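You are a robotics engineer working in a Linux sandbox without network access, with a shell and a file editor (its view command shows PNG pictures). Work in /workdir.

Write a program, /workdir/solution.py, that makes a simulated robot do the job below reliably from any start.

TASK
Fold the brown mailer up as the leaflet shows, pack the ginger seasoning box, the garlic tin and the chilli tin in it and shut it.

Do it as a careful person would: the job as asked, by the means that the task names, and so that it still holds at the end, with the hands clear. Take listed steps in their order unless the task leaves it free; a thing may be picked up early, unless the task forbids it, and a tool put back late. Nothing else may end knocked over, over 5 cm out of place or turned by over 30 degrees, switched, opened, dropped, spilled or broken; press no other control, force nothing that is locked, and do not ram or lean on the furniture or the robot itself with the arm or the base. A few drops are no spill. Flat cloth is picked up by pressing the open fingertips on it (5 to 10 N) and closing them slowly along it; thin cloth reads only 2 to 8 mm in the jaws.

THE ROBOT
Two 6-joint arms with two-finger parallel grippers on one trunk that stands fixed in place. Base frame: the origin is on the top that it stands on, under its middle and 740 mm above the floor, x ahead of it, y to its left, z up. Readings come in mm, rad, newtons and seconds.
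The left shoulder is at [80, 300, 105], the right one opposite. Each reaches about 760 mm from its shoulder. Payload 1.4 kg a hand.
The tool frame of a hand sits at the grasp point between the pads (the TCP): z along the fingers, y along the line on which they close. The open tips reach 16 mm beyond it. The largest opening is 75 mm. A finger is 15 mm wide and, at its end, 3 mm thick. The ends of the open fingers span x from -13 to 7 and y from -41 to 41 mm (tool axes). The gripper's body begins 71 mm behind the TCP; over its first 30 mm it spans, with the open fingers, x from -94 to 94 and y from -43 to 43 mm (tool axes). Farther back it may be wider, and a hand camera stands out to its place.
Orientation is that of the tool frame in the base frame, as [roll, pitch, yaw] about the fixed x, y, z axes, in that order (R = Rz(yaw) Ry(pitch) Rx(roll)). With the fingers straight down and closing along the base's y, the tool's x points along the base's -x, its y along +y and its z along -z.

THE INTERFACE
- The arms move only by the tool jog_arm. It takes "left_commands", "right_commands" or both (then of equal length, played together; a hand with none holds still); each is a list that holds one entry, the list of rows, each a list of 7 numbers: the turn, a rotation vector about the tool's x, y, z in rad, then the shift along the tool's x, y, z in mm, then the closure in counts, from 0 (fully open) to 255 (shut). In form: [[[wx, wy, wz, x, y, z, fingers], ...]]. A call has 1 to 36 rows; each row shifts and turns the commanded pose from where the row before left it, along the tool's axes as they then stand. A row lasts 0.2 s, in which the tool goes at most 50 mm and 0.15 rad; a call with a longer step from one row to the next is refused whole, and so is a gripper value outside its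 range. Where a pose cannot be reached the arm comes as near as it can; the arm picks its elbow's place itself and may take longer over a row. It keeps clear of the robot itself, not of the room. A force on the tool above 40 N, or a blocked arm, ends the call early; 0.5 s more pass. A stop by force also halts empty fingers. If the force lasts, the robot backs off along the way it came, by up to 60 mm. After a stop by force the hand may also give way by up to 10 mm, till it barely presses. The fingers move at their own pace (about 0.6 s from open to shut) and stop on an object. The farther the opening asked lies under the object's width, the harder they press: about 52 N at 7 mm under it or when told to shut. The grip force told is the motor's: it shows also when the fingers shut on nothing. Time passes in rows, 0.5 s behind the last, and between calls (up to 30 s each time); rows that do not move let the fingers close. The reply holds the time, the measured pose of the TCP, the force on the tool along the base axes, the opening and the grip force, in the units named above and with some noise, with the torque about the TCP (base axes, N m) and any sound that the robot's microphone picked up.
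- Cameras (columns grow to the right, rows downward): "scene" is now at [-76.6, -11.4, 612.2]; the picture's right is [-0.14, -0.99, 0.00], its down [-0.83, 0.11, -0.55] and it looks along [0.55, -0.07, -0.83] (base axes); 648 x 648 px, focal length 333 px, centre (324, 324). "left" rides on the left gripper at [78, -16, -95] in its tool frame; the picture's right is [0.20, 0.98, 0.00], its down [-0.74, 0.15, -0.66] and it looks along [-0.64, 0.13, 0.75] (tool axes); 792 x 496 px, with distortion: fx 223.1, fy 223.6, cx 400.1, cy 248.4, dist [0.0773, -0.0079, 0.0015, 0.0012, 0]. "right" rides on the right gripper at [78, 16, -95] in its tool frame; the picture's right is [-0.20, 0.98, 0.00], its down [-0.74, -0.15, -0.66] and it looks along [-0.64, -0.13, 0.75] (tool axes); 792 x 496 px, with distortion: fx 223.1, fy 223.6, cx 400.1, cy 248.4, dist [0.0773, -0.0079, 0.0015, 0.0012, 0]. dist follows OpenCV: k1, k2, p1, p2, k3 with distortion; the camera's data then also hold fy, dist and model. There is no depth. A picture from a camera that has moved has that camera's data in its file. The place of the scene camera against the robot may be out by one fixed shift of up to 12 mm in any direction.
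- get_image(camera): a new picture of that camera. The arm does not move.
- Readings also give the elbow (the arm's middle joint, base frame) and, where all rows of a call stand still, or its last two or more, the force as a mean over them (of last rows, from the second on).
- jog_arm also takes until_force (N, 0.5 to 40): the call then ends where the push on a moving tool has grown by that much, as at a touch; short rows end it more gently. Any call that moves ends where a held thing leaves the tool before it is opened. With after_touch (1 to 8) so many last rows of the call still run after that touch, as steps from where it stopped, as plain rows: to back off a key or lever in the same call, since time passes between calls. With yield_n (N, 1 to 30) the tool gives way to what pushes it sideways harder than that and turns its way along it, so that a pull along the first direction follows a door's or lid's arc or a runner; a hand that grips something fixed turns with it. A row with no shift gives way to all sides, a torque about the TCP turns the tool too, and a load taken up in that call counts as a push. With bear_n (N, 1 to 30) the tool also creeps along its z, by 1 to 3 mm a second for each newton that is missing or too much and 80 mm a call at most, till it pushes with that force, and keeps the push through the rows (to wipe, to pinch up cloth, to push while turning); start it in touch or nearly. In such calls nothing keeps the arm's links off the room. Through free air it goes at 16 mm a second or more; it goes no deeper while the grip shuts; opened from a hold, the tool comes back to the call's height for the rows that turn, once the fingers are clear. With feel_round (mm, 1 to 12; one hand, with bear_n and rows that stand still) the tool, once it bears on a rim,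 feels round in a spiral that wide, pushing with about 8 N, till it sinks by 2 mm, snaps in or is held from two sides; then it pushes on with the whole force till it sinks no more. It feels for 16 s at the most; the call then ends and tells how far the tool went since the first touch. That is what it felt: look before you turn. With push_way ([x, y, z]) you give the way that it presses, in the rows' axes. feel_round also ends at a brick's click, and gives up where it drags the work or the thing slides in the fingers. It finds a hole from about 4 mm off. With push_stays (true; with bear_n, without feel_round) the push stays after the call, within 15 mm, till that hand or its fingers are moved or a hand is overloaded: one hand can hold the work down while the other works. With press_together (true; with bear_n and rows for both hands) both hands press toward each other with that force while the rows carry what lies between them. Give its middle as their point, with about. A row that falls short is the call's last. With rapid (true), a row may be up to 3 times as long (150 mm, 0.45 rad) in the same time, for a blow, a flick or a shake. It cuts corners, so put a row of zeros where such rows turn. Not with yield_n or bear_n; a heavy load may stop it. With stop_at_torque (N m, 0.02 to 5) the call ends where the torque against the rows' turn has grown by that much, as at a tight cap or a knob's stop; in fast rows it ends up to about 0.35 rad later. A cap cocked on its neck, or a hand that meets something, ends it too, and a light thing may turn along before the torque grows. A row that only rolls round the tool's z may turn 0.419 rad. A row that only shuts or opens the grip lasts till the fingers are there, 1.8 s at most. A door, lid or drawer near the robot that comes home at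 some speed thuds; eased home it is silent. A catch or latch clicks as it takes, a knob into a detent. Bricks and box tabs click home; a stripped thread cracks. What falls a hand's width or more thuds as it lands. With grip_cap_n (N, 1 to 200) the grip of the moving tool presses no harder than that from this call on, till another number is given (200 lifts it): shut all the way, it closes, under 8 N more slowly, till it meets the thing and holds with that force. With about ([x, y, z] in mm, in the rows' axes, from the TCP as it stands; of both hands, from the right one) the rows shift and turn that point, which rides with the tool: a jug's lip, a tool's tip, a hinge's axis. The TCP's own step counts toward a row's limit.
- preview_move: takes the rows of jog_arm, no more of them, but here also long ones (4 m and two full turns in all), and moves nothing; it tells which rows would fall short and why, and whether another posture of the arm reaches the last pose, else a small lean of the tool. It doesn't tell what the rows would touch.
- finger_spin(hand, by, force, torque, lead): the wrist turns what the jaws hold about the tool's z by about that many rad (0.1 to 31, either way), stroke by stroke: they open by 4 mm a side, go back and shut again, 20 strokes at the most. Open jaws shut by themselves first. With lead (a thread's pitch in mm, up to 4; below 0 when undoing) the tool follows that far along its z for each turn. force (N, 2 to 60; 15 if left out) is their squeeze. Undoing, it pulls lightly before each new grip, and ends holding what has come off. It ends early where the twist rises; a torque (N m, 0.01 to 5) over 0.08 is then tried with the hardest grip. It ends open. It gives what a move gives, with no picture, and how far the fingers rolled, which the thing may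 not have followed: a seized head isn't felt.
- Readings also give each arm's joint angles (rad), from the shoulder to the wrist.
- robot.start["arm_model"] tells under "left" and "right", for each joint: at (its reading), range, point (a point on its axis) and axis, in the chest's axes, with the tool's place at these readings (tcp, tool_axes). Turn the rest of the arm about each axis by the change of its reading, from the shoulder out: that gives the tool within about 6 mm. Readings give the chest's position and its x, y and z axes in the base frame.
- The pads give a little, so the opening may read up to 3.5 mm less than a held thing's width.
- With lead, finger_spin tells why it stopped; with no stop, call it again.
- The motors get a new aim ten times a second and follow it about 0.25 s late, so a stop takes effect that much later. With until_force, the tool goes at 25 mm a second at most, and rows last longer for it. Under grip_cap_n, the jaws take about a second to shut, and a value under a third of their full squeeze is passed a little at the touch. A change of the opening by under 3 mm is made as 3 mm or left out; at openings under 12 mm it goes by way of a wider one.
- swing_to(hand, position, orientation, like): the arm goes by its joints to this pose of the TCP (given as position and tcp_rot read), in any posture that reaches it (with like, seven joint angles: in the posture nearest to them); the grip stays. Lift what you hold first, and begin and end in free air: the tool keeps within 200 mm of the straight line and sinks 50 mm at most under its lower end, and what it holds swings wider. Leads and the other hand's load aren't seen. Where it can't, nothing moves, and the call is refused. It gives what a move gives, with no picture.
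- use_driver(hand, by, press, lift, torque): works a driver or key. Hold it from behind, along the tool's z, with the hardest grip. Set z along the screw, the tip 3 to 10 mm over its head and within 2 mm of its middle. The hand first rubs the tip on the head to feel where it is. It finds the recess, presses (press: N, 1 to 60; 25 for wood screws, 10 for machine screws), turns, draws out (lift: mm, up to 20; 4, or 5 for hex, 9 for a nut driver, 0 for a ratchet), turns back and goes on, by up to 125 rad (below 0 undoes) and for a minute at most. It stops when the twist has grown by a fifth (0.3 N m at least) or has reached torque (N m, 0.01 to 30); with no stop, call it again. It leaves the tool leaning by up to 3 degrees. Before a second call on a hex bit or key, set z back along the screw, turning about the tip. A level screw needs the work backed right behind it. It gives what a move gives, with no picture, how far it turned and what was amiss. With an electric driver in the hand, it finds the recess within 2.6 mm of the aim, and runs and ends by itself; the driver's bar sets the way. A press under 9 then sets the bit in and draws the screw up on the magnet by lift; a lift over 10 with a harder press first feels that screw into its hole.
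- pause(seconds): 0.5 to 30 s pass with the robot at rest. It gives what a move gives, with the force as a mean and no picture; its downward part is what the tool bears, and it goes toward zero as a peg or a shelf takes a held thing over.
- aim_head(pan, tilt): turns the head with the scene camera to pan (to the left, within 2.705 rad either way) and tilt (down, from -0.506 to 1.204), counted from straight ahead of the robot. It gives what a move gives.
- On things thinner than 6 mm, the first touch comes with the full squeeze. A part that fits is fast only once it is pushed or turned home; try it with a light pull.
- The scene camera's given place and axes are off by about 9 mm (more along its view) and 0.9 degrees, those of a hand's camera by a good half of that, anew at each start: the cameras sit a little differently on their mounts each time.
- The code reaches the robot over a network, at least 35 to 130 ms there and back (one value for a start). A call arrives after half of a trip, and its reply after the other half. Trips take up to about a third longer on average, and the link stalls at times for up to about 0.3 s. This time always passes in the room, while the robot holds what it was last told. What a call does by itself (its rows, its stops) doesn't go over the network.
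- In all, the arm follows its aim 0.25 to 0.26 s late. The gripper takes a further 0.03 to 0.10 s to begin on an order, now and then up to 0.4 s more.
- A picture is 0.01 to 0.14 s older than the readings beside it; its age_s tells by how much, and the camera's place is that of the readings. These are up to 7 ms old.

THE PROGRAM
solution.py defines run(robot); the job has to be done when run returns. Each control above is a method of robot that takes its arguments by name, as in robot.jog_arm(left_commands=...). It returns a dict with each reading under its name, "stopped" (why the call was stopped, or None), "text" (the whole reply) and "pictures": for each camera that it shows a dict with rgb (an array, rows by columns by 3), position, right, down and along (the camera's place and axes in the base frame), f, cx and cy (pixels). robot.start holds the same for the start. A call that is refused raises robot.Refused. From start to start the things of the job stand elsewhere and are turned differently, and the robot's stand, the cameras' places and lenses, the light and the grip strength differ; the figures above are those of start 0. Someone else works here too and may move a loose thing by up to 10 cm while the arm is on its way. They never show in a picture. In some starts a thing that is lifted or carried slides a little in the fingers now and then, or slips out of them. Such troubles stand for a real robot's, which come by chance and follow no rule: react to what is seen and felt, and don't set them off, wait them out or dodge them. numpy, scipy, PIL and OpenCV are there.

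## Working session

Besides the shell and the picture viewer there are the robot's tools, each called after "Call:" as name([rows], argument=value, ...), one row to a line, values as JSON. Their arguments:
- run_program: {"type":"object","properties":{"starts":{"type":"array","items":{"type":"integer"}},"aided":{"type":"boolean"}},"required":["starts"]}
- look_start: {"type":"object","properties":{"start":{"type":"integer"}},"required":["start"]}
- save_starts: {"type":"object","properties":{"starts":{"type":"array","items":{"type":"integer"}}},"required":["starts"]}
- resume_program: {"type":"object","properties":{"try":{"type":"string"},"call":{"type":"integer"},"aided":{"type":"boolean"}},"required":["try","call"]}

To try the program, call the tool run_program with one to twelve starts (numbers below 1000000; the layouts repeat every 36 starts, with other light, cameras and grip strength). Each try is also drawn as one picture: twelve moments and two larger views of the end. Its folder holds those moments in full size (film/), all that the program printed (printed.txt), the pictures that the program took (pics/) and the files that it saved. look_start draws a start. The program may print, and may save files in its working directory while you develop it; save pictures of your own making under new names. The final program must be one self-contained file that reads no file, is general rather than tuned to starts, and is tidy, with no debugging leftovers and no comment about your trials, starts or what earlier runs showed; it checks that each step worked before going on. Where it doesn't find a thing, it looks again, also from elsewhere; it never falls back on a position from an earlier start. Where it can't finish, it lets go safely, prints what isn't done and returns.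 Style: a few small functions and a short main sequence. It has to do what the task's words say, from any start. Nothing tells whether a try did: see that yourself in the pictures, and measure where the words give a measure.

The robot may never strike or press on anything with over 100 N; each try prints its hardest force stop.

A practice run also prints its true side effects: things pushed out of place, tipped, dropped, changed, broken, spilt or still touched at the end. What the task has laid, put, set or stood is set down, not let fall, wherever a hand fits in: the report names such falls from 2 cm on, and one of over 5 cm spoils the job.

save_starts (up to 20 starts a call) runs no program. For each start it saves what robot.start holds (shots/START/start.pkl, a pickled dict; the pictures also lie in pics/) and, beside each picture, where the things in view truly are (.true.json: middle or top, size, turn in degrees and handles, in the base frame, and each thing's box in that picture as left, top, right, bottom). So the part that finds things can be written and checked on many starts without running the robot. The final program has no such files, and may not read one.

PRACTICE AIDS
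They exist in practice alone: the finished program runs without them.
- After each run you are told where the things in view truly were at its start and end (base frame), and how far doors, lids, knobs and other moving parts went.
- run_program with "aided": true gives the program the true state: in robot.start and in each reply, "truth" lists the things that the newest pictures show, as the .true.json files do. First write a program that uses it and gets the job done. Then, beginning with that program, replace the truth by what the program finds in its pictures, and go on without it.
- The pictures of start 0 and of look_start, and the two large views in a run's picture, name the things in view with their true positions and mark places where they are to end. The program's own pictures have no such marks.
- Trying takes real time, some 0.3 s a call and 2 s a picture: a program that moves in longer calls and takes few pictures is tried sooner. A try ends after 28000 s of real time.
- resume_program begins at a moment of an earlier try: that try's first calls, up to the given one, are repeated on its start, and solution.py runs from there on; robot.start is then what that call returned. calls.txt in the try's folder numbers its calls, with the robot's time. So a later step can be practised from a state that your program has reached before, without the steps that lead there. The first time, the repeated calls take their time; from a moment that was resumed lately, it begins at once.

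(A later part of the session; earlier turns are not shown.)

Call:
run_program(starts=[56,59,43,39,57,69,36,52,60,42,53,63], aided=true)

```text
start 56: the program ran to its end; ended at 844 s after 515 calls; force stops 0; side effects: none; picture: runs/048_start56/film.png
truly, at the start (base frame, mm): brown mailer middle [246.0, 115.0, 2.0], turned 105.0 degrees; ginger seasoning box middle [297.0, 403.0, 17.0], turned 33.0 degrees; brown mailer inside top [243.0, 114.0, 3.0], turned 105.0 degrees; garlic tin middle [248.0, 478.0, 17.0], turned 33.0 degrees; chilli tin middle [199.0, 553.0, 17.0], turned 33.0 degrees; brown mailer right front ear middle [300.0, 253.0, 2.0], turned to -0.0 degrees (shut 90.0, open 0.0); brown mailer front wall middle [331.0, 137.0, 2.0], turned to 0.0 degrees (shut 90.0, open 0.0); brown mailer right outer wall middle [213.0, 241.0, 2.0], turned to -0.0 degrees (shut 90.0, open 0.0); brown mailer right wall top middle [204.0, 274.0, 2.0], turned to 0.0 degrees (shut 90.0, open 0.0); brown mailer right inner wall middle [196.0, 307.0, 2.0], turned to 0.0 degrees (shut 90.0, open 0.0); white prep board middle [248.0, 478.0, 4.0], turned 33.0 degrees; brown mailer left inner wall middle [297.0, -78.0, 2.0], turned to 0.0 degrees (shut 90.0, open 0.0); brown mailer left wall top middle [288.0, -44.0, 2.0], turned to 0.0 degrees (shut 90.0, open 0.0); brown mailer left front ear middle [361.0, 21.0, 2.0], turned to -0.0 degrees (shut 90.0, open 0.0); brown mailer right back ear middle [132.0, 209.0, 2.0], turned to 0.0 degrees (shut 90.0, open 0.0); brown mailer left outer wall middle [280.0, -11.0, 2.0], turned to -0.0 degrees (shut 90.0, open 0.0)
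truly, at the end (base frame, mm): brown mailer middle [280.0, 11.0, 2.0], turned -88.0 degrees; ginger seasoning box middle [279.0, 12.0, 12.0], turned 2.0 degrees; brown mailer inside top [284.0, 11.0, 3.0], turned -88.0 degrees; garlic tin middle [280.0, -38.0, 12.0], turned -98.0 degrees; chilli tin middle [280.0, 65.0, 12.0], turned -116.0 degrees; brown mailer left lid wing middle [307.0, 97.0, 119.0], turned to 95.0 degrees (shut 90.0, open 0.0); brown mailer left wall top middle [276.0, 106.0, 65.0], turned to 87.3 degrees (shut 90.0, open 0.0); brown mailer right lid wing middle [315.0, -72.0, 119.0], turned to 98.1 degrees (shut 90.0, open 0.0); brown mailer right wall top middle [284.0, -85.0, 65.0], turned to 88.4 degrees (shut 90.0, open 0.0); brown mailer left outer wall middle [276.0, 109.0, 33.0], turned to 89.6 degrees (shut 90.0, open 0.0); brown mailer left inner wall middle [276.0, 102.0, 34.0], turned to 92.1 degrees (shut 90.0, open 0.0); brown mailer right outer wall middle [285.0, -88.0, 33.0], turned to 89.6 degrees (shut 90.0, open 0.0); brown mailer right inner wall middle [284.0, -81.0, 34.0], turned to 91.0 degrees (shut 90.0, open 0.0); white prep board middle [248.0, 478.0, 4.0], turned 33.0 degrees; brown mailer tuck flap middle [306.0, 12.0, 182.0], turned to 72.0 degrees (shut 90.0, open 0.0); brown mailer lid middle [334.0, 13.0, 119.0], turned to 0.3 degrees (shut 90.0, open 0.0)
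truly, parts that move: brown mailer right front ear turns from 90 (shut) to 0 (open) degrees: -0 at the start, -0 to 153.8 on the way, 89.5 at the end; brown mailer front wall turns from 90 (shut) to 0 (open) degrees: 0 at the start, 0 to 106.6 on the way, 89.5 at the end; brown mailer right outer wall turns from 90 (shut) to 0 (open) degrees: -0 at the start, -0.3 to 90.4 on the way, 89.6 at the end; brown mailer right wall top turns from 90 (shut) to 0 (open) degrees: 0 at the start, -0.3 to 98.2 on the way, 88.4 at the end; brown mailer right inner wall turns from 90 (shut) to 0 (open) degrees: 0 at the start, -0.1 to 107.2 on the way, 91 at the end; brown mailer left inner wall turns from 90 (shut) to 0 (open) degrees: 0 at the start, 0 to 110.7 on the way, 92.1 at the end; brown mailer left wall top turns from 90 (shut) to 0 (open) degrees: 0 at the start, -0.6 to 98 on the way, 87.3 at the end; brown mailer left front ear turns from 90 (shut) to 0 (open) degrees: -0 at the start, -0 to 154.2 on the way, 89.5 at the end
FAILED shut 515 the lid will not fold

start 59: the program ran to its end; ended at 320 s after 221 calls; force stops 0; side effects: kit box front is still touched; pressed on wallx+ with the arm or base; picture: runs/048_start59/film.png
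truly, at the start (base frame, mm): brown mailer middle [229.0, 201.0, 2.0], turned 77.0 degrees; ginger seasoning box middle [222.0, 558.0, 17.0], turned 84.0 degrees; brown mailer inside top [225.0, 202.0, 3.0], turned 77.0 degrees; garlic tin middle [133.0, 567.0, 17.0], turned 84.0 degrees; chilli tin middle [43.0, 577.0, 17.0], turned 84.0 degrees; brown mailer right front ear middle [340.0, 298.0, 2.0], turned to -0.0 degrees (shut 90.0, open 0.0); brown mailer front wall middle [314.0, 181.0, 2.0], turned to -0.0 degrees (shut 90.0, open 0.0); brown mailer right outer wall middle [258.0, 327.0, 2.0], turned to -0.0 degrees (shut 90.0, open 0.0); brown mailer right wall top middle [266.0, 361.0, 2.0], turned to 0.0 degrees (shut 90.0, open 0.0); brown mailer right inner wall middle [273.0, 395.0, 2.0], turned to 0.0 degrees (shut 90.0, open 0.0); brown mailer right back ear middle [171.0, 337.0, 2.0], turned to 0.0 degrees (shut 90.0, open 0.0); brown mailer left front ear middle [286.0, 64.0, 2.0], turned to -0.0 degrees (shut 90.0, open 0.0); brown mailer back wall middle [143.0, 220.0, 2.0], turned to -0.0 degrees (shut 90.0, open 0.0); brown mailer left outer wall middle [200.0, 74.0, 2.0], turned to -0.0 degrees (shut 90.0, open 0.0); brown mailer right lid wing middle [83.0, 347.0, 2.0], turned to 0.0 degrees (shut 90.0, open 0.0); brown mailer left wall top middle [192.0, 40.0, 2.0], turned to 0.0 degrees (shut 90.0, open 0.0)
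truly, at the end (base frame, mm): brown mailer middle [120.0, -70.0, 2.0], turned -92.0 degrees; ginger seasoning box middle [222.0, 558.0, 17.0], turned 84.0 degrees; brown mailer inside top [124.0, -70.0, 3.0], turned -92.0 degrees; garlic tin middle [133.0, 567.0, 17.0], turned 84.0 degrees; chilli tin middle [43.0, 577.0, 17.0], turned 84.0 degrees; brown mailer back wall middle [208.0, -73.0, 2.0], turned to -0.6 degrees (shut 90.0, open 0.0); brown mailer left back ear middle [210.0, 47.0, 2.0], turned to 0.4 degrees (shut 90.0, open 0.0); brown mailer left lid wing middle [298.0, 34.0, 6.0], turned to 10.7 degrees (shut 90.0, open 0.0); brown mailer lid middle [294.0, -76.0, 2.0], turned to 0.2 degrees (shut 90.0, open 0.0); brown mailer left wall top middle [125.0, 95.0, 2.0], turned to -1.4 degrees (shut 90.0, open 0.0); brown mailer left inner wall middle [126.0, 128.0, 7.0], turned to 11.4 degrees (shut 90.0, open 0.0); brown mailer right back ear middle [202.0, -193.0, 2.0], turned to 0.2 degrees (shut 90.0, open 0.0); brown mailer left outer wall middle [124.0, 60.0, 2.0], turned to 0.1 degrees (shut 90.0, open 0.0); brown mailer right lid wing middle [291.0, -186.0, 2.0], turned to 0.1 degrees (shut 90.0, open 0.0); brown mailer right outer wall middle [115.0, -200.0, 2.0], turned to 0.1 degrees (shut 90.0, open 0.0); brown mailer front wall middle [35.0, -67.0, 15.0], turned to 26.0 degrees (shut 90.0, open 0.0)
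truly, parts that move: brown mailer right front ear turns from 90 (shut) to 0 (open) degrees: -0 at the start, -0 to -0 on the way, -0 at the end; brown mailer front wall turns from 90 (shut) to 0 (open) degrees: -0 at the start, -0 to 106.4 on the way, 26 at the end; brown mailer right outer wall turns from 90 (shut) to 0 (open) degrees: -0 at the start, -0.3 to 0.4 on the way, 0.1 at the end; brown mailer right wall top turns from 90 (shut) to 0 (open) degrees: 0 at the start, -1.6 to 0.9 on the way, -1.5 at the end; brown mailer right inner wall turns from 90 (shut) to 0 (open) degrees: 0 at the start, -0.1 to 48.3 on the way, 20 at the end; brown mailer right back ear turns from 90 (shut) to 0 (open) degrees: 0 at the start, 0 to 0.2 on the way, 0.2 at the end; brown mailer left front ear turns from 90 (shut) to 0 (open) degrees: -0 at the start, -0 to -0 on the way, 0 at the end; brown mailer back wall turns from 90 (shut) to 0 (open) degrees: -0 at the start, -0.6 to 2.2 on the way, -0.6 at the end
FAILED raise_walls 221 the right hand is caught

start 43: the program ran to its end; ended at 308 s after 218 calls; force stops 1, the hardest at 40 N; side effects: none; picture: runs/048_start43/film.png
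truly, at the start (base frame, mm): brown mailer middle [241.0, 238.0, 2.0], turned 100.0 degrees; ginger seasoning box middle [335.0, 596.0, 17.0], turned 103.0 degrees; brown mailer inside top [237.0, 237.0, 3.0], turned 100.0 degrees; garlic tin middle [248.0, 576.0, 17.0], turned 103.0 degrees; chilli tin middle [160.0, 555.0, 17.0], turned 103.0 degrees; brown mailer front wall middle [328.0, 253.0, 2.0], turned to 0.0 degrees (shut 90.0, open 0.0); brown mailer right front ear middle [306.0, 371.0, 2.0], turned to -0.0 degrees (shut 90.0, open 0.0); brown mailer left front ear middle [348.0, 135.0, 2.0], turned to -0.0 degrees (shut 90.0, open 0.0); brown mailer right outer wall middle [219.0, 366.0, 2.0], turned to -0.0 degrees (shut 90.0, open 0.0); brown mailer left outer wall middle [264.0, 110.0, 2.0], turned to -0.0 degrees (shut 90.0, open 0.0); brown mailer right inner wall middle [206.0, 434.0, 2.0], turned to 0.0 degrees (shut 90.0, open 0.0); brown mailer back wall middle [154.0, 222.0, 2.0], turned to -0.0 degrees (shut 90.0, open 0.0); brown mailer left wall top middle [270.0, 75.0, 2.0], turned to 0.0 degrees (shut 90.0, open 0.0); brown mailer left inner wall middle [276.0, 42.0, 2.0], turned to 0.0 degrees (shut 90.0, open 0.0); brown mailer left back ear middle [177.0, 104.0, 2.0], turned to 0.0 degrees (shut 90.0, open 0.0); white prep board middle [248.0, 576.0, 4.0], turned 103.0 degrees
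truly, at the end (base frame, mm): brown mailer middle [325.0, -55.0, 2.0], turned -108.0 degrees; ginger seasoning box middle [335.0, 596.0, 17.0], turned 103.0 degrees; brown mailer inside top [329.0, -56.0, 3.0], turned -108.0 degrees; garlic tin middle [248.0, 576.0, 17.0], turned 103.0 degrees; brown mailer left front ear middle [296.0, 81.0, 28.0], turned to 0.2 degrees (shut 90.0, open 0.0); brown mailer left inner wall middle [388.0, 134.0, 2.0], turned to 0.1 degrees (shut 90.0, open 0.0); brown mailer left wall top middle [377.0, 102.0, 2.0], turned to -0.1 degrees (shut 90.0, open 0.0); brown mailer left outer wall middle [366.0, 69.0, 2.0], turned to 0.0 degrees (shut 90.0, open 0.0); brown mailer front wall middle [257.0, -32.0, 29.0], turned to 62.4 degrees (shut 90.0, open 0.0); brown mailer right inner wall middle [262.0, -244.0, 2.0], turned to -0.0 degrees (shut 90.0, open 0.0); brown mailer right wall top middle [273.0, -211.0, 2.0], turned to -0.0 degrees (shut 90.0, open 0.0); brown mailer right front ear middle [220.0, -146.0, 28.0], turned to 0.0 degrees (shut 90.0, open 0.0); brown mailer left back ear middle [445.0, 32.0, 2.0], turned to 0.8 degrees (shut 90.0, open 0.0); brown mailer right outer wall middle [284.0, -178.0, 2.0], turned to 0.0 degrees (shut 90.0, open 0.0); brown mailer right back ear middle [369.0, -196.0, 2.0], turned to 0.4 degrees (shut 90.0, open 0.0); brown mailer right lid wing middle [456.0, -215.0, 2.0], turned to 0.3 degrees (shut 90.0, open 0.0)
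truly, parts that move: brown mailer front wall turns from 90 (shut) to 0 (open) degrees: 0 at the start, 0 to 122.2 on the way, 62.4 at the end; brown mailer right front ear turns from 90 (shut) to 0 (open) degrees: -0 at the start, -0 to -0 on the way, 0 at the end; brown mailer left front ear turns from 90 (shut) to 0 (open) degrees: -0 at the start, -1.6 to 0.3 on the way, 0.2 at the end; brown mailer right outer wall turns from 90 (shut) to 0 (open) degrees: -0 at the start, -0.3 to 0.6 on the way, 0 at the end; brown mailer left outer wall turns from 90 (shut) to 0 (open) degrees: -0 at the start, -0.1 to 0.8 on the way, 0 at the end; brown mailer right inner wall turns from 90 (shut) to 0 (open) degrees: 0 at the start, -0.1 to 0 on the way, -0 at the end; brown mailer back wall turns from 90 (shut) to 0 (open) degrees: -0 at the start, -0.6 to 1.6 on the way, 0 at the end; brown mailer left wall top turns from 90 (shut) to 0 (open) degrees: 0 at the start, -1 to 1.9 on the way, -0.1 at the end
FAILED raise_walls 218 the inner- will not fold

start 39: the program ran to its end; ended at 596 s after 336 calls; force stops 0; side effects: kit box front is still touched; picture: runs/048_start39/film.png
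truly, at the start (base frame, mm): brown mailer middle [241.0, 168.0, 2.0], turned 107.0 degrees; ginger seasoning box middle [1.0, 601.0, 17.0], turned -100.0 degrees; brown mailer inside top [237.0, 167.0, 3.0], turned 107.0 degrees; garlic tin middle [89.0, 585.0, 17.0], turned -100.0 degrees; chilli tin middle [178.0, 569.0, 17.0], turned -100.0 degrees; brown mailer right front ear middle [290.0, 308.0, 2.0], turned to -0.0 degrees (shut 90.0, open 0.0); brown mailer front wall middle [325.0, 193.0, 2.0], turned to 0.0 degrees (shut 90.0, open 0.0); brown mailer right outer wall middle [204.0, 293.0, 2.0], turned to -0.0 degrees (shut 90.0, open 0.0); brown mailer right wall top middle [194.0, 326.0, 2.0], turned to 0.0 degrees (shut 90.0, open 0.0); brown mailer left front ear middle [359.0, 78.0, 2.0], turned to -0.0 degrees (shut 90.0, open 0.0); brown mailer right inner wall middle [184.0, 359.0, 2.0], turned to 0.0 degrees (shut 90.0, open 0.0); brown mailer right back ear middle [124.0, 258.0, 2.0], turned to 0.0 degrees (shut 90.0, open 0.0); brown mailer left outer wall middle [278.0, 43.0, 2.0], turned to -0.0 degrees (shut 90.0, open 0.0); brown mailer back wall middle [157.0, 143.0, 2.0], turned to -0.0 degrees (shut 90.0, open 0.0); brown mailer left inner wall middle [298.0, -23.0, 2.0], turned to 0.0 degrees (shut 90.0, open 0.0); brown mailer left wall top middle [288.0, 10.0, 2.0], turned to 0.0 degrees (shut 90.0, open 0.0)
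truly, at the end (base frame, mm): brown mailer middle [282.0, -18.0, 2.0], turned -90.0 degrees; ginger seasoning box middle [1.0, 601.0, 17.0], turned -100.0 degrees; brown mailer inside top [286.0, -18.0, 3.0], turned -90.0 degrees; garlic tin middle [89.0, 585.0, 17.0], turned -100.0 degrees; chilli tin middle [178.0, 569.0, 17.0], turned -100.0 degrees; brown mailer right front ear middle [250.0, -112.0, 33.0], turned to 93.7 degrees (shut 90.0, open 0.0); brown mailer front wall middle [224.0, -18.0, 33.0], turned to 87.9 degrees (shut 90.0, open 0.0); brown mailer right back ear middle [314.0, -115.0, 32.0], turned to 85.0 degrees (shut 90.0, open 0.0); brown mailer right outer wall middle [282.0, -148.0, 2.0], turned to 0.3 degrees (shut 90.0, open 0.0); brown mailer right wall top middle [282.0, -183.0, 2.0], turned to 0.0 degrees (shut 90.0, open 0.0); brown mailer back wall middle [338.0, -18.0, 33.0], turned to 89.8 degrees (shut 90.0, open 0.0); brown mailer right inner wall middle [283.0, -216.0, 12.0], turned to 18.6 degrees (shut 90.0, open 0.0); brown mailer right lid wing middle [352.0, -128.0, 118.0], turned to 0.2 degrees (shut 90.0, open 0.0); brown mailer lid middle [352.0, -18.0, 118.0], turned to -13.7 degrees (shut 90.0, open 0.0); brown mailer left front ear middle [249.0, 77.0, 33.0], turned to 89.1 degrees (shut 90.0, open 0.0); brown mailer left inner wall middle [281.0, 89.0, 63.0], turned to 80.4 degrees (shut 90.0, open 0.0)
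truly, parts that move: brown mailer right front ear turns from 90 (shut) to 0 (open) degrees: -0 at the start, -0 to 157.8 on the way, 93.7 at the end; brown mailer front wall turns from 90 (shut) to 0 (open) degrees: 0 at the start, 0 to 106.7 on the way, 87.9 at the end; brown mailer right outer wall turns from 90 (shut) to 0 (open) degrees: -0 at the start, -0.2 to 0.8 on the way, 0.3 at the end; brown mailer right wall top turns from 90 (shut) to 0 (open) degrees: 0 at the start, -0.1 to 0.9 on the way, 0 at the end; brown mailer left front ear turns from 90 (shut) to 0 (open) degrees: -0 at the start, -0 to 152.7 on the way, 89.1 at the end; brown mailer right inner wall turns from 90 (shut) to 0 (open) degrees: 0 at the start, -0.1 to 47.8 on the way, 18.6 at the end; brown mailer right back ear turns from 90 (shut) to 0 (open) degrees: 0 at the start, -39.1 to 145.8 on the way, 85 at the end; brown mailer left outer wall turns from 90 (shut) to 0 (open) degrees: -0 at the start, -0.2 to 90.5 on the way, 51.8 at the end
FAILED roll_sides 336 the left side wall does not stay

start 57: the program ran to its end; ended at 893 s after 520 calls; force stops 1, the hardest at 40 N; side effects: none; picture: runs/048_start57/film.png
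truly, at the start (base frame, mm): brown mailer middle [212.0, 38.0, 2.0], turned 127.0 degrees; ginger seasoning box middle [291.0, 302.0, 17.0], turned 28.0 degrees; brown mailer inside top [209.0, 35.0, 3.0], turned 127.0 degrees; garlic tin middle [249.0, 382.0, 17.0], turned 28.0 degrees; chilli tin middle [207.0, 462.0, 17.0], turned 28.0 degrees; white prep board middle [249.0, 382.0, 4.0], turned 28.0 degrees; brown mailer left inner wall middle [332.0, -122.0, 2.0], turned to 0.0 degrees (shut 90.0, open 0.0); brown mailer right front ear middle [209.0, 186.0, 2.0], turned to -0.0 degrees (shut 90.0, open 0.0); brown mailer left wall top middle [311.0, -94.0, 2.0], turned to 0.0 degrees (shut 90.0, open 0.0); brown mailer front wall middle [282.0, 90.0, 2.0], turned to 0.0 degrees (shut 90.0, open 0.0); brown mailer left outer wall middle [290.0, -66.0, 2.0], turned to -0.0 degrees (shut 90.0, open 0.0); brown mailer left back ear middle [215.0, -110.0, 2.0], turned to 0.0 degrees (shut 90.0, open 0.0); brown mailer left front ear middle [354.0, -6.0, 2.0], turned to -0.0 degrees (shut 90.0, open 0.0); brown mailer left lid wing middle [139.0, -156.0, 2.0], turned to 0.0 degrees (shut 90.0, open 0.0); brown mailer right outer wall middle [134.0, 141.0, 2.0], turned to -0.0 degrees (shut 90.0, open 0.0); brown mailer right wall top middle [113.0, 169.0, 2.0], turned to 0.0 degrees (shut 90.0, open 0.0)
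truly, at the end (base frame, mm): brown mailer middle [277.0, 11.0, 2.0], turned -88.0 degrees; ginger seasoning box middle [276.0, 11.0, 12.0], turned 3.0 degrees; brown mailer inside top [281.0, 11.0, 3.0], turned -88.0 degrees; garlic tin middle [278.0, -38.0, 12.0], turned -86.0 degrees; chilli tin middle [276.0, 64.0, 12.0], turned -110.0 degrees; white prep board middle [249.0, 382.0, 4.0], turned 28.0 degrees; brown mailer left lid wing middle [305.0, 96.0, 119.0], turned to 97.3 degrees (shut 90.0, open 0.0); brown mailer left wall top middle [274.0, 106.0, 65.0], turned to 88.2 degrees (shut 90.0, open 0.0); brown mailer right lid wing middle [311.0, -73.0, 119.0], turned to 95.3 degrees (shut 90.0, open 0.0); brown mailer right wall top middle [281.0, -85.0, 65.0], turned to 82.5 degrees (shut 90.0, open 0.0); brown mailer left outer wall middle [274.0, 109.0, 33.0], turned to 89.6 degrees (shut 90.0, open 0.0); brown mailer left inner wall middle [274.0, 102.0, 34.0], turned to 91.2 degrees (shut 90.0, open 0.0); brown mailer right outer wall middle [281.0, -88.0, 33.0], turned to 89.6 degrees (shut 90.0, open 0.0); brown mailer right inner wall middle [280.0, -81.0, 34.0], turned to 96.8 degrees (shut 90.0, open 0.0); brown mailer tuck flap middle [303.0, 11.0, 182.0], turned to 73.1 degrees (shut 90.0, open 0.0); brown mailer lid middle [331.0, 12.0, 119.0], turned to 0.1 degrees (shut 90.0, open 0.0)
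truly, parts that move: brown mailer left inner wall turns from 90 (shut) to 0 (open) degrees: 0 at the start, -0.2 to 106.7 on the way, 91.2 at the end; brown mailer right front ear turns from 90 (shut) to 0 (open) degrees: -0 at the start, -0 to 149.5 on the way, 89.5 at the end; brown mailer left wall top turns from 90 (shut) to 0 (open) degrees: 0 at the start, -1.5 to 98.1 on the way, 88.2 at the end; brown mailer front wall turns from 90 (shut) to 0 (open) degrees: 0 at the start, 0 to 107.5 on the way, 89.7 at the end; brown mailer left outer wall turns from 90 (shut) to 0 (open) degrees: -0 at the start, -0.1 to 90.4 on the way, 89.6 at the end; brown mailer left back ear turns from 90 (shut) to 0 (open) degrees: 0 at the start, -72.6 to 149.5 on the way, 89.5 at the end; brown mailer left front ear turns from 90 (shut) to 0 (open) degrees: -0 at the start, -0 to 157.9 on the way, 89.5 at the end; brown mailer left lid wing turns from 90 (shut) to 0 (open) degrees: 0 at the start, -18.5 to 164.2 on the way, 97.3 at the end
FAILED shut 520 the lid will not fold

start 69: the program ran to its end; ended at 930 s after 525 calls; force stops 0; side effects: none; picture: runs/048_start69/film.png
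truly, at the start (base frame, mm): brown mailer middle [225.0, 160.0, 2.0], turned 56.0 degrees; ginger seasoning box middle [228.0, 547.0, 17.0], turned 103.0 degrees; brown mailer inside top [222.0, 162.0, 3.0], turned 56.0 degrees; garlic tin middle [140.0, 526.0, 17.0], turned 103.0 degrees; chilli tin middle [52.0, 506.0, 17.0], turned 103.0 degrees; brown mailer right inner wall middle [338.0, 324.0, 2.0], turned to 0.0 degrees (shut 90.0, open 0.0); brown mailer right wall top middle [318.0, 296.0, 2.0], turned to 0.0 degrees (shut 90.0, open 0.0); brown mailer right front ear middle [364.0, 210.0, 2.0], turned to -0.0 degrees (shut 90.0, open 0.0); brown mailer right outer wall middle [299.0, 267.0, 2.0], turned to -0.0 degrees (shut 90.0, open 0.0); brown mailer right back ear middle [221.0, 308.0, 2.0], turned to 0.0 degrees (shut 90.0, open 0.0); brown mailer front wall middle [298.0, 111.0, 2.0], turned to 0.0 degrees (shut 90.0, open 0.0); brown mailer back wall middle [152.0, 210.0, 2.0], turned to -0.0 degrees (shut 90.0, open 0.0); brown mailer lid middle [81.0, 258.0, 2.0], turned to -0.0 degrees (shut 90.0, open 0.0); brown mailer left front ear middle [229.0, 12.0, 2.0], turned to -0.0 degrees (shut 90.0, open 0.0); white prep board middle [140.0, 526.0, 4.0], turned 103.0 degrees; brown mailer left outer wall middle [152.0, 53.0, 2.0], turned to -0.0 degrees (shut 90.0, open 0.0)
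truly, at the end (base frame, mm): brown mailer middle [282.0, 13.0, 2.0], turned -87.0 degrees; ginger seasoning box middle [282.0, 13.0, 12.0], turned 3.0 degrees; brown mailer inside top [286.0, 13.0, 3.0], turned -87.0 degrees; garlic tin middle [285.0, -37.0, 12.0], turned -57.0 degrees; chilli tin middle [279.0, 66.0, 12.0], turned -79.0 degrees; brown mailer left lid wing middle [308.0, 99.0, 119.0], turned to 95.6 degrees (shut 90.0, open 0.0); brown mailer left wall top middle [277.0, 108.0, 65.0], turned to 85.2 degrees (shut 90.0, open 0.0); brown mailer right lid wing middle [318.0, -70.0, 119.0], turned to 96.2 degrees (shut 90.0, open 0.0); brown mailer right wall top middle [288.0, -82.0, 65.0], turned to 83.6 degrees (shut 90.0, open 0.0); brown mailer left outer wall middle [277.0, 111.0, 33.0], turned to 89.6 degrees (shut 90.0, open 0.0); brown mailer right outer wall middle [288.0, -86.0, 33.0], turned to 89.6 degrees (shut 90.0, open 0.0); brown mailer left inner wall middle [277.0, 104.0, 34.0], turned to 94.1 degrees (shut 90.0, open 0.0); brown mailer right inner wall middle [287.0, -78.0, 34.0], turned to 95.7 degrees (shut 90.0, open 0.0); brown mailer right back ear middle [318.0, -80.0, 31.0], turned to 89.5 degrees (shut 90.0, open 0.0); brown mailer tuck flap middle [309.0, 14.0, 183.0], turned to 71.4 degrees (shut 90.0, open 0.0); brown mailer lid middle [336.0, 16.0, 119.0], turned to -0.2 degrees (shut 90.0, open 0.0)
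truly, parts that move: brown mailer right inner wall turns from 90 (shut) to 0 (open) degrees: 0 at the start, 0 to 102.7 on the way, 95.7 at the end; brown mailer right wall top turns from 90 (shut) to 0 (open) degrees: 0 at the start, -0.7 to 98.1 on the way, 83.6 at the end; brown mailer right front ear turns from 90 (shut) to 0 (open) degrees: -0 at the start, -0 to 151.3 on the way, 89.5 at the end; brown mailer right outer wall turns from 90 (shut) to 0 (open) degrees: -0 at the start, -0.3 to 90.4 on the way, 89.6 at the end; brown mailer right back ear turns from 90 (shut) to 0 (open) degrees: 0 at the start, -32.7 to 137.8 on the way, 89.5 at the end; brown mailer front wall turns from 90 (shut) to 0 (open) degrees: 0 at the start, 0 to 111.1 on the way, 89.5 at the end; brown mailer back wall turns from 90 (shut) to 0 (open) degrees: -0 at the start, -0.4 to 159.8 on the way, 91.2 at the end; brown mailer lid turns from 90 (shut) to 0 (open) degrees: -0 at the start, -29.7 to 4.3 on the way, -0.2 at the end
FAILED shut 525 the lid will not fold

start 36: the program ran to its end; ended at 337 s after 241 calls; force stops 0; side effects: kit board was pushed out of place; picture: runs/048_start36/film.png
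truly, at the start (base frame, mm): brown mailer middle [301.0, -265.0, 2.0], turned 104.0 degrees; ginger seasoning box middle [303.0, 116.0, 17.0], turned 104.0 degrees; brown mailer inside top [298.0, -266.0, 3.0], turned 104.0 degrees; garlic tin middle [216.0, 94.0, 17.0], turned 104.0 degrees; chilli tin middle [128.0, 72.0, 17.0], turned 104.0 degrees; brown mailer front wall middle [387.0, -243.0, 2.0], turned to 0.0 degrees (shut 90.0, open 0.0); brown mailer left front ear middle [415.0, -360.0, 2.0], turned to -0.0 degrees (shut 90.0, open 0.0); brown mailer left outer wall middle [333.0, -391.0, 2.0], turned to -0.0 degrees (shut 90.0, open 0.0); brown mailer left wall top middle [342.0, -425.0, 2.0], turned to 0.0 degrees (shut 90.0, open 0.0); brown mailer left inner wall middle [350.0, -458.0, 2.0], turned to 0.0 degrees (shut 90.0, open 0.0); brown mailer right front ear middle [356.0, -127.0, 2.0], turned to -0.0 degrees (shut 90.0, open 0.0); brown mailer back wall middle [216.0, -286.0, 2.0], turned to -0.0 degrees (shut 90.0, open 0.0); brown mailer left back ear middle [247.0, -402.0, 2.0], turned to 0.0 degrees (shut 90.0, open 0.0); brown mailer right outer wall middle [270.0, -139.0, 2.0], turned to -0.0 degrees (shut 90.0, open 0.0); brown mailer right wall top middle [261.0, -105.0, 2.0], turned to 0.0 degrees (shut 90.0, open 0.0); brown mailer right back ear middle [188.0, -169.0, 2.0], turned to 0.0 degrees (shut 90.0, open 0.0)
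truly, at the end (base frame, mm): brown mailer middle [335.0, -86.0, 2.0], turned -92.0 degrees; ginger seasoning box middle [395.0, 293.0, 17.0], turned 102.0 degrees; brown mailer inside top [339.0, -86.0, 3.0], turned -92.0 degrees; garlic tin middle [306.0, 274.0, 17.0], turned 102.0 degrees; chilli tin middle [218.0, 255.0, 17.0], turned 102.0 degrees; white prep board middle [307.0, 274.0, 4.0], turned 102.0 degrees; brown mailer left inner wall middle [343.0, 112.0, 7.0], turned to 10.3 degrees (shut 90.0, open 0.0); brown mailer left wall top middle [342.0, 79.0, 2.0], turned to -0.6 degrees (shut 90.0, open 0.0); brown mailer left front ear middle [269.0, 37.0, 28.0], turned to 0.3 degrees (shut 90.0, open 0.0); brown mailer left outer wall middle [341.0, 44.0, 2.0], turned to -0.1 degrees (shut 90.0, open 0.0); brown mailer right front ear middle [259.0, -203.0, 28.0], turned to 1.0 degrees (shut 90.0, open 0.0); brown mailer right inner wall middle [327.0, -285.0, 2.0], turned to 0.1 degrees (shut 90.0, open 0.0); brown mailer right wall top middle [329.0, -251.0, 2.0], turned to 0.0 degrees (shut 90.0, open 0.0); brown mailer left back ear middle [427.0, 30.0, 2.0], turned to 1.1 degrees (shut 90.0, open 0.0); brown mailer right outer wall middle [330.0, -216.0, 2.0], turned to -0.0 degrees (shut 90.0, open 0.0); brown mailer right back ear middle [417.0, -210.0, 2.0], turned to 0.2 degrees (shut 90.0, open 0.0)
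truly, parts that move: brown mailer front wall turns from 90 (shut) to 0 (open) degrees: 0 at the start, 0 to 118.4 on the way, 59.2 at the end; brown mailer left front ear turns from 90 (shut) to 0 (open) degrees: -0 at the start, -0 to 0.4 on the way, 0.3 at the end; brown mailer left outer wall turns from 90 (shut) to 0 (open) degrees: -0 at the start, -0.3 to 1.2 on the way, -0.1 at the end; brown mailer left wall top turns from 90 (shut) to 0 (open) degrees: 0 at the start, -2.2 to 1 on the way, -0.6 at the end; brown mailer left inner wall turns from 90 (shut) to 0 (open) degrees: 0 at the start, 0 to 32.7 on the way, 10.3 at the end; brown mailer right front ear turns from 90 (shut) to 0 (open) degrees: -0 at the start, -0 to 1.3 on the way, 1 at the end; brown mailer back wall turns from 90 (shut) to 0 (open) degrees: -0 at the start, -2 to 1.7 on the way, -0.3 at the end; brown mailer left back ear turns from 90 (shut) to 0 (open) degrees: 0 at the start, 0 to 1.4 on the way, 1.1 at the end
FAILED raise_walls 241 the inner- will not fold

start 52: the program ran to its end; ended at 145 s after 137 calls; force stops 0; side effects: kit board was pushed out of place; picture: runs/048_start52/film.png
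truly, at the start (base frame, mm): brown mailer middle [214.0, -196.0, 2.0], turned 117.0 degrees; ginger seasoning box middle [216.0, 158.0, 17.0], turned 92.0 degrees; brown mailer inside top [210.0, -198.0, 3.0], turned 117.0 degrees; garlic tin middle [126.0, 155.0, 17.0], turned 92.0 degrees; chilli tin middle [36.0, 152.0, 17.0], turned 92.0 degrees; brown mailer left front ear middle [345.0, -265.0, 2.0], turned to -0.0 degrees (shut 90.0, open 0.0); brown mailer left wall top middle [288.0, -344.0, 2.0], turned to 0.0 degrees (shut 90.0, open 0.0); brown mailer left inner wall middle [303.0, -374.0, 2.0], turned to 0.0 degrees (shut 90.0, open 0.0); brown mailer left outer wall middle [272.0, -312.0, 2.0], turned to -0.0 degrees (shut 90.0, open 0.0); brown mailer front wall middle [292.0, -157.0, 2.0], turned to 0.0 degrees (shut 90.0, open 0.0); brown mailer left back ear middle [190.0, -342.0, 2.0], turned to 0.0 degrees (shut 90.0, open 0.0); brown mailer back wall middle [135.0, -236.0, 2.0], turned to -0.0 degrees (shut 90.0, open 0.0); brown mailer right front ear middle [237.0, -50.0, 2.0], turned to -0.0 degrees (shut 90.0, open 0.0); white prep board middle [126.0, 155.0, 4.0], turned 92.0 degrees; brown mailer right outer wall middle [155.0, -80.0, 2.0], turned to -0.0 degrees (shut 90.0, open 0.0); brown mailer lid middle [58.0, -274.0, 2.0], turned to -0.0 degrees (shut 90.0, open 0.0)
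truly, at the end (base frame, mm): brown mailer middle [214.0, -196.0, 2.0], turned 117.0 degrees; ginger seasoning box middle [348.0, 239.0, 17.0], turned 86.0 degrees; brown mailer inside top [210.0, -198.0, 3.0], turned 117.0 degrees; garlic tin middle [260.0, 240.0, 33.0], turned 13.0 degrees; chilli tin middle [165.0, 255.0, 17.0], turned 86.0 degrees; white prep board middle [255.0, 250.0, 4.0], turned 86.0 degrees; brown mailer left outer wall middle [272.0, -312.0, 2.0], turned to -0.0 degrees (shut 90.0, open 0.0); brown mailer left wall top middle [288.0, -344.0, 2.0], turned to 0.0 degrees (shut 90.0, open 0.0); brown mailer left front ear middle [345.0, -265.0, 2.0], turned to -0.0 degrees (shut 90.0, open 0.0); brown mailer left inner wall middle [303.0, -374.0, 2.0], turned to 0.0 degrees (shut 90.0, open 0.0); brown mailer left back ear middle [190.0, -342.0, 2.0], turned to 0.0 degrees (shut 90.0, open 0.0); brown mailer front wall middle [292.0, -157.0, 2.0], turned to 0.0 degrees (shut 90.0, open 0.0); brown mailer back wall middle [135.0, -236.0, 2.0], turned to -0.0 degrees (shut 90.0, open 0.0); brown mailer right inner wall middle [124.0, -18.0, 2.0], turned to 0.0 degrees (shut 90.0, open 0.0); brown mailer right front ear middle [237.0, -50.0, 2.0], turned to -0.0 degrees (shut 90.0, open 0.0); brown mailer right wall top middle [140.0, -49.0, 2.0], turned to 0.0 degrees (shut 90.0, open 0.0)
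truly, parts that move: brown mailer left front ear turns from 90 (shut) to 0 (open) degrees: -0 at the start, -0 to -0 on the way, -0 at the end; brown mailer left wall top turns from 90 (shut) to 0 (open) degrees: 0 at the start, 0 to 0 on the way, 0 at the end; brown mailer left inner wall turns from 90 (shut) to 0 (open) degrees: 0 at the start, 0 to 0 on the way, 0 at the end; brown mailer left outer wall turns from 90 (shut) to 0 (open) degrees: -0 at the start, -0 to -0 on the way, -0 at the end; brown mailer front wall turns from 90 (shut) to 0 (open) degrees: 0 at the start, 0 to 0 on the way, 0 at the end; brown mailer left back ear turns from 90 (shut) to 0 (open) degrees: 0 at the start, 0 to 0 on the way, 0 at the end; brown mailer back wall turns from 90 (shut) to 0 (open) degrees: -0 at the start, -0 to -0 on the way, -0 at the end; brown mailer right front ear turns from 90 (shut) to 0 (open) degrees: -0 at the start, -0 to -0 on the way, -0 at the end
FAILED make_room 137 the board will not slide

start 60: the program ran to its end; ended at 233 s after 179 calls; force stops 0; side effects: kit board was pushed out of place; picture: runs/048_start60/film.png
truly, at the start (base frame, mm): brown mailer middle [273.0, -168.0, 2.0], turned 65.0 degrees; ginger seasoning box middle [240.0, 275.0, 17.0], turned 172.0 degrees; brown mailer inside top [269.0, -167.0, 3.0], turned 65.0 degrees; garlic tin middle [227.0, 186.0, 17.0], turned 172.0 degrees; chilli tin middle [214.0, 97.0, 17.0], turned 172.0 degrees; brown mailer left front ear middle [302.0, -313.0, 2.0], turned to -0.0 degrees (shut 90.0, open 0.0); brown mailer front wall middle [353.0, -205.0, 2.0], turned to 0.0 degrees (shut 90.0, open 0.0); brown mailer left outer wall middle [219.0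, -286.0, 2.0], turned to -0.0 degrees (shut 90.0, open 0.0); white prep board middle [227.0, 186.0, 4.0], turned 172.0 degrees; brown mailer left wall top middle [204.0, -318.0, 2.0], turned to 0.0 degrees (shut 90.0, open 0.0); brown mailer right front ear middle [402.0, -95.0, 2.0], turned to -0.0 degrees (shut 90.0, open 0.0); brown mailer left inner wall middle [190.0, -349.0, 2.0], turned to 0.0 degrees (shut 90.0, open 0.0); brown mailer right outer wall middle [327.0, -50.0, 2.0], turned to -0.0 degrees (shut 90.0, open 0.0); brown mailer left back ear middle [144.0, -241.0, 2.0], turned to 0.0 degrees (shut 90.0, open 0.0); brown mailer back wall middle [193.0, -131.0, 2.0], turned to -0.0 degrees (shut 90.0, open 0.0); brown mailer right inner wall middle [356.0, 13.0, 2.0], turned to 0.0 degrees (shut 90.0, open 0.0)
truly, at the end (base frame, mm): brown mailer middle [261.0, -71.0, 2.0], turned 63.0 degrees; ginger seasoning box middle [329.0, 418.0, 17.0], turned 173.0 degrees; brown mailer inside top [257.0, -69.0, 3.0], turned 63.0 degrees; garlic tin middle [318.0, 329.0, 17.0], turned 173.0 degrees; chilli tin middle [306.0, 240.0, 17.0], turned 173.0 degrees; brown mailer front wall middle [327.0, -104.0, 27.0], turned to 54.9 degrees (shut 90.0, open 0.0); brown mailer left front ear middle [273.0, -211.0, 26.0], turned to 0.0 degrees (shut 90.0, open 0.0); brown mailer right front ear middle [380.0, 4.0, 26.0], turned to -0.0 degrees (shut 90.0, open 0.0); brown mailer left outer wall middle [203.0, -187.0, 2.0], turned to 0.1 degrees (shut 90.0, open 0.0); brown mailer left wall top middle [187.0, -218.0, 2.0], turned to -0.0 degrees (shut 90.0, open 0.0); brown mailer back wall middle [182.0, -31.0, 2.0], turned to 0.0 degrees (shut 90.0, open 0.0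); brown mailer right outer wall middle [319.0, 46.0, 2.0], turned to 0.0 degrees (shut 90.0, open 0.0); brown mailer left inner wall middle [172.0, -249.0, 2.0], turned to -0.0 degrees (shut 90.0, open 0.0); brown mailer left back ear middle [130.0, -139.0, 2.0], turned to 0.4 degrees (shut 90.0, open 0.0); brown mailer right wall top middle [334.0, 77.0, 2.0], turned to -0.0 degrees (shut 90.0, open 0.0); brown mailer right back ear middle [237.0, 76.0, 2.0], turned to 0.3 degrees (shut 90.0, open 0.0)
truly, parts that move: brown mailer left front ear turns from 90 (shut) to 0 (open) degrees: -0 at the start, -0 to -0 on the way, 0 at the end; brown mailer front wall turns from 90 (shut) to 0 (open) degrees: 0 at the start, 0 to 107.1 on the way, 54.9 at the end; brown mailer left outer wall turns from 90 (shut) to 0 (open) degrees: -0 at the start, -0 to 0.4 on the way, 0.1 at the end; brown mailer left wall top turns from 90 (shut) to 0 (open) degrees: 0 at the start, -0.1 to 0 on the way, -0 at the end; brown mailer right front ear turns from 90 (shut) to 0 (open) degrees: -0 at the start, -0 to -0 on the way, -0 at the end; brown mailer left inner wall turns from 90 (shut) to 0 (open) degrees: 0 at the start, 0 to 0 on the way, -0 at the end; brown mailer right outer wall turns from 90 (shut) to 0 (open) degrees: -0 at the start, -0 to 0.3 on the way, 0 at the end; brown mailer left back ear turns from 90 (shut) to 0 (open) degrees: 0 at the start, 0 to 0.4 on the way, 0.4 at the end
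FAILED lay_out 179 the blank does not get to the place for folding

start 42: the program ran to its end; ended at 783 s after 498 calls; force stops 0; side effects: kit board was pushed out of place; kit box front is still touched; picture: runs/048_start42/film.png
truly, at the start (base frame, mm): brown mailer middle [261.0, -268.0, 2.0], turned 123.0 degrees; ginger seasoning box middle [379.0, 46.0, 17.0], turned 93.0 degrees; brown mailer inside top [257.0, -270.0, 3.0], turned 123.0 degrees; garlic tin middle [289.0, 41.0, 17.0], turned 93.0 degrees; chilli tin middle [199.0, 35.0, 17.0], turned 93.0 degrees; brown mailer left front ear middle [399.0, -321.0, 2.0], turned to -0.0 degrees (shut 90.0, open 0.0); brown mailer front wall middle [334.0, -220.0, 2.0], turned to 0.0 degrees (shut 90.0, open 0.0); brown mailer left outer wall middle [332.0, -377.0, 2.0], turned to -0.0 degrees (shut 90.0, open 0.0); brown mailer left wall top middle [351.0, -406.0, 2.0], turned to 0.0 degrees (shut 90.0, open 0.0); brown mailer left inner wall middle [370.0, -435.0, 2.0], turned to 0.0 degrees (shut 90.0, open 0.0); brown mailer left back ear middle [254.0, -416.0, 2.0], turned to 0.0 degrees (shut 90.0, open 0.0); brown mailer back wall middle [187.0, -316.0, 2.0], turned to -0.0 degrees (shut 90.0, open 0.0); brown mailer right front ear middle [267.0, -120.0, 2.0], turned to -0.0 degrees (shut 90.0, open 0.0); brown mailer right outer wall middle [189.0, -159.0, 2.0], turned to -0.0 degrees (shut 90.0, open 0.0); brown mailer left lid wing middle [175.0, -456.0, 2.0], turned to 0.0 degrees (shut 90.0, open 0.0); white prep board middle [289.0, 41.0, 4.0], turned 93.0 degrees
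truly, at the end (base frame, mm): brown mailer middle [280.0, -12.0, 2.0], turned -91.0 degrees; ginger seasoning box middle [280.0, -7.0, 12.0], turned 179.0 degrees; brown mailer inside top [284.0, -12.0, 4.0], turned -91.0 degrees; chilli tin middle [281.0, 43.0, 12.0], turned -22.0 degrees; brown mailer front wall middle [223.0, -11.0, 33.0], turned to 89.6 degrees (shut 90.0, open 0.0); brown mailer right wall top middle [278.0, -107.0, 65.0], turned to 86.7 degrees (shut 90.0, open 0.0); brown mailer right outer wall middle [278.0, -110.0, 34.0], turned to 89.6 degrees (shut 90.0, open 0.0); brown mailer back wall middle [336.0, -13.0, 34.0], turned to 89.3 degrees (shut 90.0, open 0.0); brown mailer right lid wing middle [335.0, -119.0, 122.0], turned to 34.6 degrees (shut 90.0, open 0.0); brown mailer lid middle [349.0, -13.0, 119.0], turned to -13.1 degrees (shut 90.0, open 0.0); brown mailer left inner wall middle [281.0, 79.0, 35.0], turned to 97.2 degrees (shut 90.0, open 0.0); brown mailer left wall top middle [280.0, 83.0, 66.0], turned to 82.1 degrees (shut 90.0, open 0.0); brown mailer left outer wall middle [281.0, 87.0, 34.0], turned to 89.6 degrees (shut 90.0, open 0.0); white prep board middle [313.0, 252.0, 4.0], turned 93.0 degrees; brown mailer left lid wing middle [351.0, 97.0, 119.0], turned to -1.2 degrees (shut 90.0, open 0.0); brown mailer tuck flap middle [369.0, -13.0, 199.0], turned to -0.8 degrees (shut 90.0, open 0.0)
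truly, parts that move: brown mailer left front ear turns from 90 (shut) to 0 (open) degrees: -0 at the start, -0 to 154.4 on the way, 89.5 at the end; brown mailer front wall turns from 90 (shut) to 0 (open) degrees: 0 at the start, 0 to 121.5 on the way, 89.6 at the end; brown mailer left outer wall turns from 90 (shut) to 0 (open) degrees: -0 at the start, -0.2 to 90.3 on the way, 89.6 at the end; brown mailer left wall top turns from 90 (shut) to 0 (open) degrees: 0 at the start, -1.7 to 98.1 on the way, 82.1 at the end; brown mailer left inner wall turns from 90 (shut) to 0 (open) degrees: 0 at the start, -0.1 to 110 on the way, 97.2 at the end; brown mailer left back ear turns from 90 (shut) to 0 (open) degrees: 0 at the start, -73.6 to 148.7 on the way, 89.5 at the end; brown mailer back wall turns from 90 (shut) to 0 (open) degrees: -0 at the start, -0.4 to 161.1 on the way, 89.3 at the end; brown mailer right front ear turns from 90 (shut) to 0 (open) degrees: -0 at the start, -0 to 162.2 on the way, 89.5 at the end
FAILED fold_flaps 498 the left arm finds no way to reach the place

start 53: the program ran to its end; ended at 718 s after 431 calls; force stops 0; side effects: kit board tipped; kit board on the floor; kit ginger on the floor; kit garlic on the floor; kit chilli on the floor; kit board was pushed out of place; picture: runs/048_start53/film.png
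truly, at the start (base frame, mm): brown mailer middle [231.0, -241.0, 2.0], turned 123.0 degrees; ginger seasoning box middle [318.0, 42.0, 17.0], turned 84.0 degrees; brown mailer inside top [227.0, -243.0, 3.0], turned 123.0 degrees; garlic tin middle [229.0, 52.0, 17.0], turned 84.0 degrees; chilli tin middle [139.0, 62.0, 17.0], turned 84.0 degrees; brown mailer left front ear middle [369.0, -294.0, 2.0], turned to -0.0 degrees (shut 90.0, open 0.0); brown mailer left outer wall middle [302.0, -350.0, 2.0], turned to -0.0 degrees (shut 90.0, open 0.0); brown mailer left wall top middle [321.0, -379.0, 2.0], turned to 0.0 degrees (shut 90.0, open 0.0); brown mailer left inner wall middle [339.0, -408.0, 2.0], turned to 0.0 degrees (shut 90.0, open 0.0); brown mailer front wall middle [304.0, -193.0, 2.0], turned to 0.0 degrees (shut 90.0, open 0.0); brown mailer left back ear middle [224.0, -389.0, 2.0], turned to 0.0 degrees (shut 90.0, open 0.0); brown mailer back wall middle [157.0, -289.0, 2.0], turned to -0.0 degrees (shut 90.0, open 0.0); brown mailer right front ear middle [238.0, -93.0, 2.0], turned to -0.0 degrees (shut 90.0, open 0.0); brown mailer left lid wing middle [144.0, -429.0, 2.0], turned to 0.0 degrees (shut 90.0, open 0.0); brown mailer right outer wall middle [160.0, -132.0, 2.0], turned to -0.0 degrees (shut 90.0, open 0.0); white prep board middle [229.0, 52.0, 4.0], turned 84.0 degrees
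truly, at the end (base frame, mm): brown mailer middle [150.0, -117.0, 2.0], turned -116.0 degrees; brown mailer inside top [153.0, -118.0, 3.0], turned -116.0 degrees; brown mailer left lid wing middle [258.0, -47.0, 119.0], turned to -6.3 degrees (shut 90.0, open 0.0); brown mailer tuck flap middle [220.0, -151.0, 200.0], turned to 0.4 degrees (shut 90.0, open 0.0); brown mailer right lid wing middle [161.0, -244.0, 119.0], turned to -0.6 degrees (shut 90.0, open 0.0); brown mailer lid middle [208.0, -145.0, 119.0], turned to -10.3 degrees (shut 90.0, open 0.0); brown mailer left wall top middle [191.0, -31.0, 65.0], turned to 86.3 degrees (shut 90.0, open 0.0); brown mailer left inner wall middle [189.0, -34.0, 34.0], turned to 93.0 degrees (shut 90.0, open 0.0); brown mailer left outer wall middle [192.0, -28.0, 33.0], turned to 89.6 degrees (shut 90.0, open 0.0); brown mailer left front ear middle [162.0, -17.0, 32.0], turned to 89.5 degrees (shut 90.0, open 0.0); brown mailer back wall middle [200.0, -141.0, 33.0], turned to 90.8 degrees (shut 90.0, open 0.0); brown mailer right wall top middle [108.0, -202.0, 65.0], turned to 84.8 degrees (shut 90.0, open 0.0); brown mailer right back ear middle [136.0, -216.0, 31.0], turned to 89.5 degrees (shut 90.0, open 0.0); brown mailer front wall middle [99.0, -92.0, 33.0], turned to 89.7 degrees (shut 90.0, open 0.0); brown mailer right inner wall middle [110.0, -199.0, 34.0], turned to 94.5 degrees (shut 90.0, open 0.0); brown mailer right outer wall middle [107.0, -205.0, 33.0], turned to 89.6 degrees (shut 90.0, open 0.0)
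truly, parts that move: brown mailer left front ear turns from 90 (shut) to 0 (open) degrees: -0 at the start, -0 to 155.7 on the way, 89.5 at the end; brown mailer left outer wall turns from 90 (shut) to 0 (open) degrees: -0 at the start, -0.2 to 89.8 on the way, 89.6 at the end; brown mailer left wall top turns from 90 (shut) to 0 (open) degrees: 0 at the start, -2.9 to 97.9 on the way, 86.3 at the end; brown mailer left inner wall turns from 90 (shut) to 0 (open) degrees: 0 at the start, -0.1 to 107.4 on the way, 93 at the end; brown mailer front wall turns from 90 (shut) to 0 (open) degrees: 0 at the start, 0 to 107 on the way, 89.7 at the end; brown mailer left back ear turns from 90 (shut) to 0 (open) degrees: 0 at the start, -55.5 to 139.1 on the way, 89.5 at the end; brown mailer back wall turns from 90 (shut) to 0 (open) degrees: -0 at the start, -0.3 to 155.7 on the way, 90.8 at the end; brown mailer right front ear turns from 90 (shut) to 0 (open) degrees: -0 at the start, -0 to 155.9 on the way, 89.5 at the end
FAILED pack 431 the ginger is not to be seen

start 63: the program ran to its end; ended at 763 s after 456 calls; force stops 1, the hardest at 44 N; side effects: kit board was pushed out of place; kit garlic is still touched; picture: runs/048_start63/film.png
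truly, at the start (base frame, mm): brown mailer middle [271.0, -280.0, 2.0], turned 118.0 degrees; ginger seasoning box middle [323.0, 103.0, 17.0], turned 75.0 degrees; brown mailer inside top [267.0, -282.0, 3.0], turned 118.0 degrees; garlic tin middle [236.0, 126.0, 17.0], turned 75.0 degrees; chilli tin middle [149.0, 149.0, 17.0], turned 75.0 degrees; brown mailer left front ear middle [404.0, -344.0, 2.0], turned to -0.0 degrees (shut 90.0, open 0.0); brown mailer front wall middle [348.0, -238.0, 2.0], turned to 0.0 degrees (shut 90.0, open 0.0); brown mailer left outer wall middle [332.0, -394.0, 2.0], turned to -0.0 degrees (shut 90.0, open 0.0); brown mailer left wall top middle [349.0, -425.0, 2.0], turned to 0.0 degrees (shut 90.0, open 0.0); brown mailer left inner wall middle [365.0, -455.0, 2.0], turned to 0.0 degrees (shut 90.0, open 0.0); brown mailer right front ear middle [290.0, -133.0, 2.0], turned to -0.0 degrees (shut 90.0, open 0.0); brown mailer left back ear middle [251.0, -427.0, 2.0], turned to 0.0 degrees (shut 90.0, open 0.0); brown mailer back wall middle [193.0, -322.0, 2.0], turned to -0.0 degrees (shut 90.0, open 0.0); white prep board middle [236.0, 126.0, 4.0], turned 75.0 degrees; brown mailer right outer wall middle [209.0, -165.0, 2.0], turned to -0.0 degrees (shut 90.0, open 0.0); brown mailer right wall top middle [192.0, -135.0, 2.0], turned to 0.0 degrees (shut 90.0, open 0.0)
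truly, at the end (base frame, mm): brown mailer middle [263.0, -111.0, 2.0], turned -100.0 degrees; ginger seasoning box middle [284.0, 8.0, 24.0], turned 3.0 degrees; brown mailer inside top [267.0, -112.0, 3.0], turned -100.0 degrees; garlic tin middle [293.0, 59.0, 47.0], turned -23.0 degrees; chilli tin middle [216.0, 311.0, 17.0], turned 75.0 degrees; brown mailer left wall top middle [280.0, -17.0, 65.0], turned to 89.9 degrees (shut 90.0, open 0.0); brown mailer left outer wall middle [281.0, -14.0, 33.0], turned to 89.6 degrees (shut 90.0, open 0.0); brown mailer left inner wall middle [280.0, -21.0, 34.0], turned to 89.4 degrees (shut 90.0, open 0.0); brown mailer right lid wing middle [310.0, -231.0, 119.0], turned to -0.4 degrees (shut 90.0, open 0.0); brown mailer left front ear middle [249.0, -12.0, 32.0], turned to 89.5 degrees (shut 90.0, open 0.0); brown mailer left back ear middle [311.0, -23.0, 32.0], turned to 89.5 degrees (shut 90.0, open 0.0); brown mailer left lid wing middle [353.0, -15.0, 118.0], turned to -8.9 degrees (shut 90.0, open 0.0); brown mailer right wall top middle [247.0, -205.0, 65.0], turned to 81.5 degrees (shut 90.0, open 0.0); brown mailer right outer wall middle [246.0, -208.0, 33.0], turned to 89.6 degrees (shut 90.0, open 0.0); brown mailer right inner wall middle [247.0, -201.0, 35.0], turned to 97.8 degrees (shut 90.0, open 0.0); brown mailer lid middle [330.0, -123.0, 119.0], turned to -10.3 degrees (shut 90.0, open 0.0)
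truly, parts that move: brown mailer left front ear turns from 90 (shut) to 0 (open) degrees: -0 at the start, -0 to 156.2 on the way, 89.5 at the end; brown mailer front wall turns from 90 (shut) to 0 (open) degrees: 0 at the start, 0 to 107.1 on the way, 89.4 at the end; brown mailer left outer wall turns from 90 (shut) to 0 (open) degrees: -0 at the start, -0.2 to 90.4 on the way, 89.6 at the end; brown mailer left wall top turns from 90 (shut) to 0 (open) degrees: 0 at the start, -3.1 to 98.3 on the way, 89.9 at the end; brown mailer left inner wall turns from 90 (shut) to 0 (open) degrees: 0 at the start, 0 to 105.6 on the way, 89.4 at the end; brown mailer right front ear turns from 90 (shut) to 0 (open) degrees: -0 at the start, -0 to 156.6 on the way, 89.5 at the end; brown mailer left back ear turns from 90 (shut) to 0 (open) degrees: 0 at the start, -69.5 to 144.5 on the way, 89.5 at the end; brown mailer back wall turns from 90 (shut) to 0 (open) degrees: -0 at the start, -1 to 159.9 on the way, 89.5 at the end
FAILED pack 456 the left arm cannot reach [ 255. -155.  103.]
```

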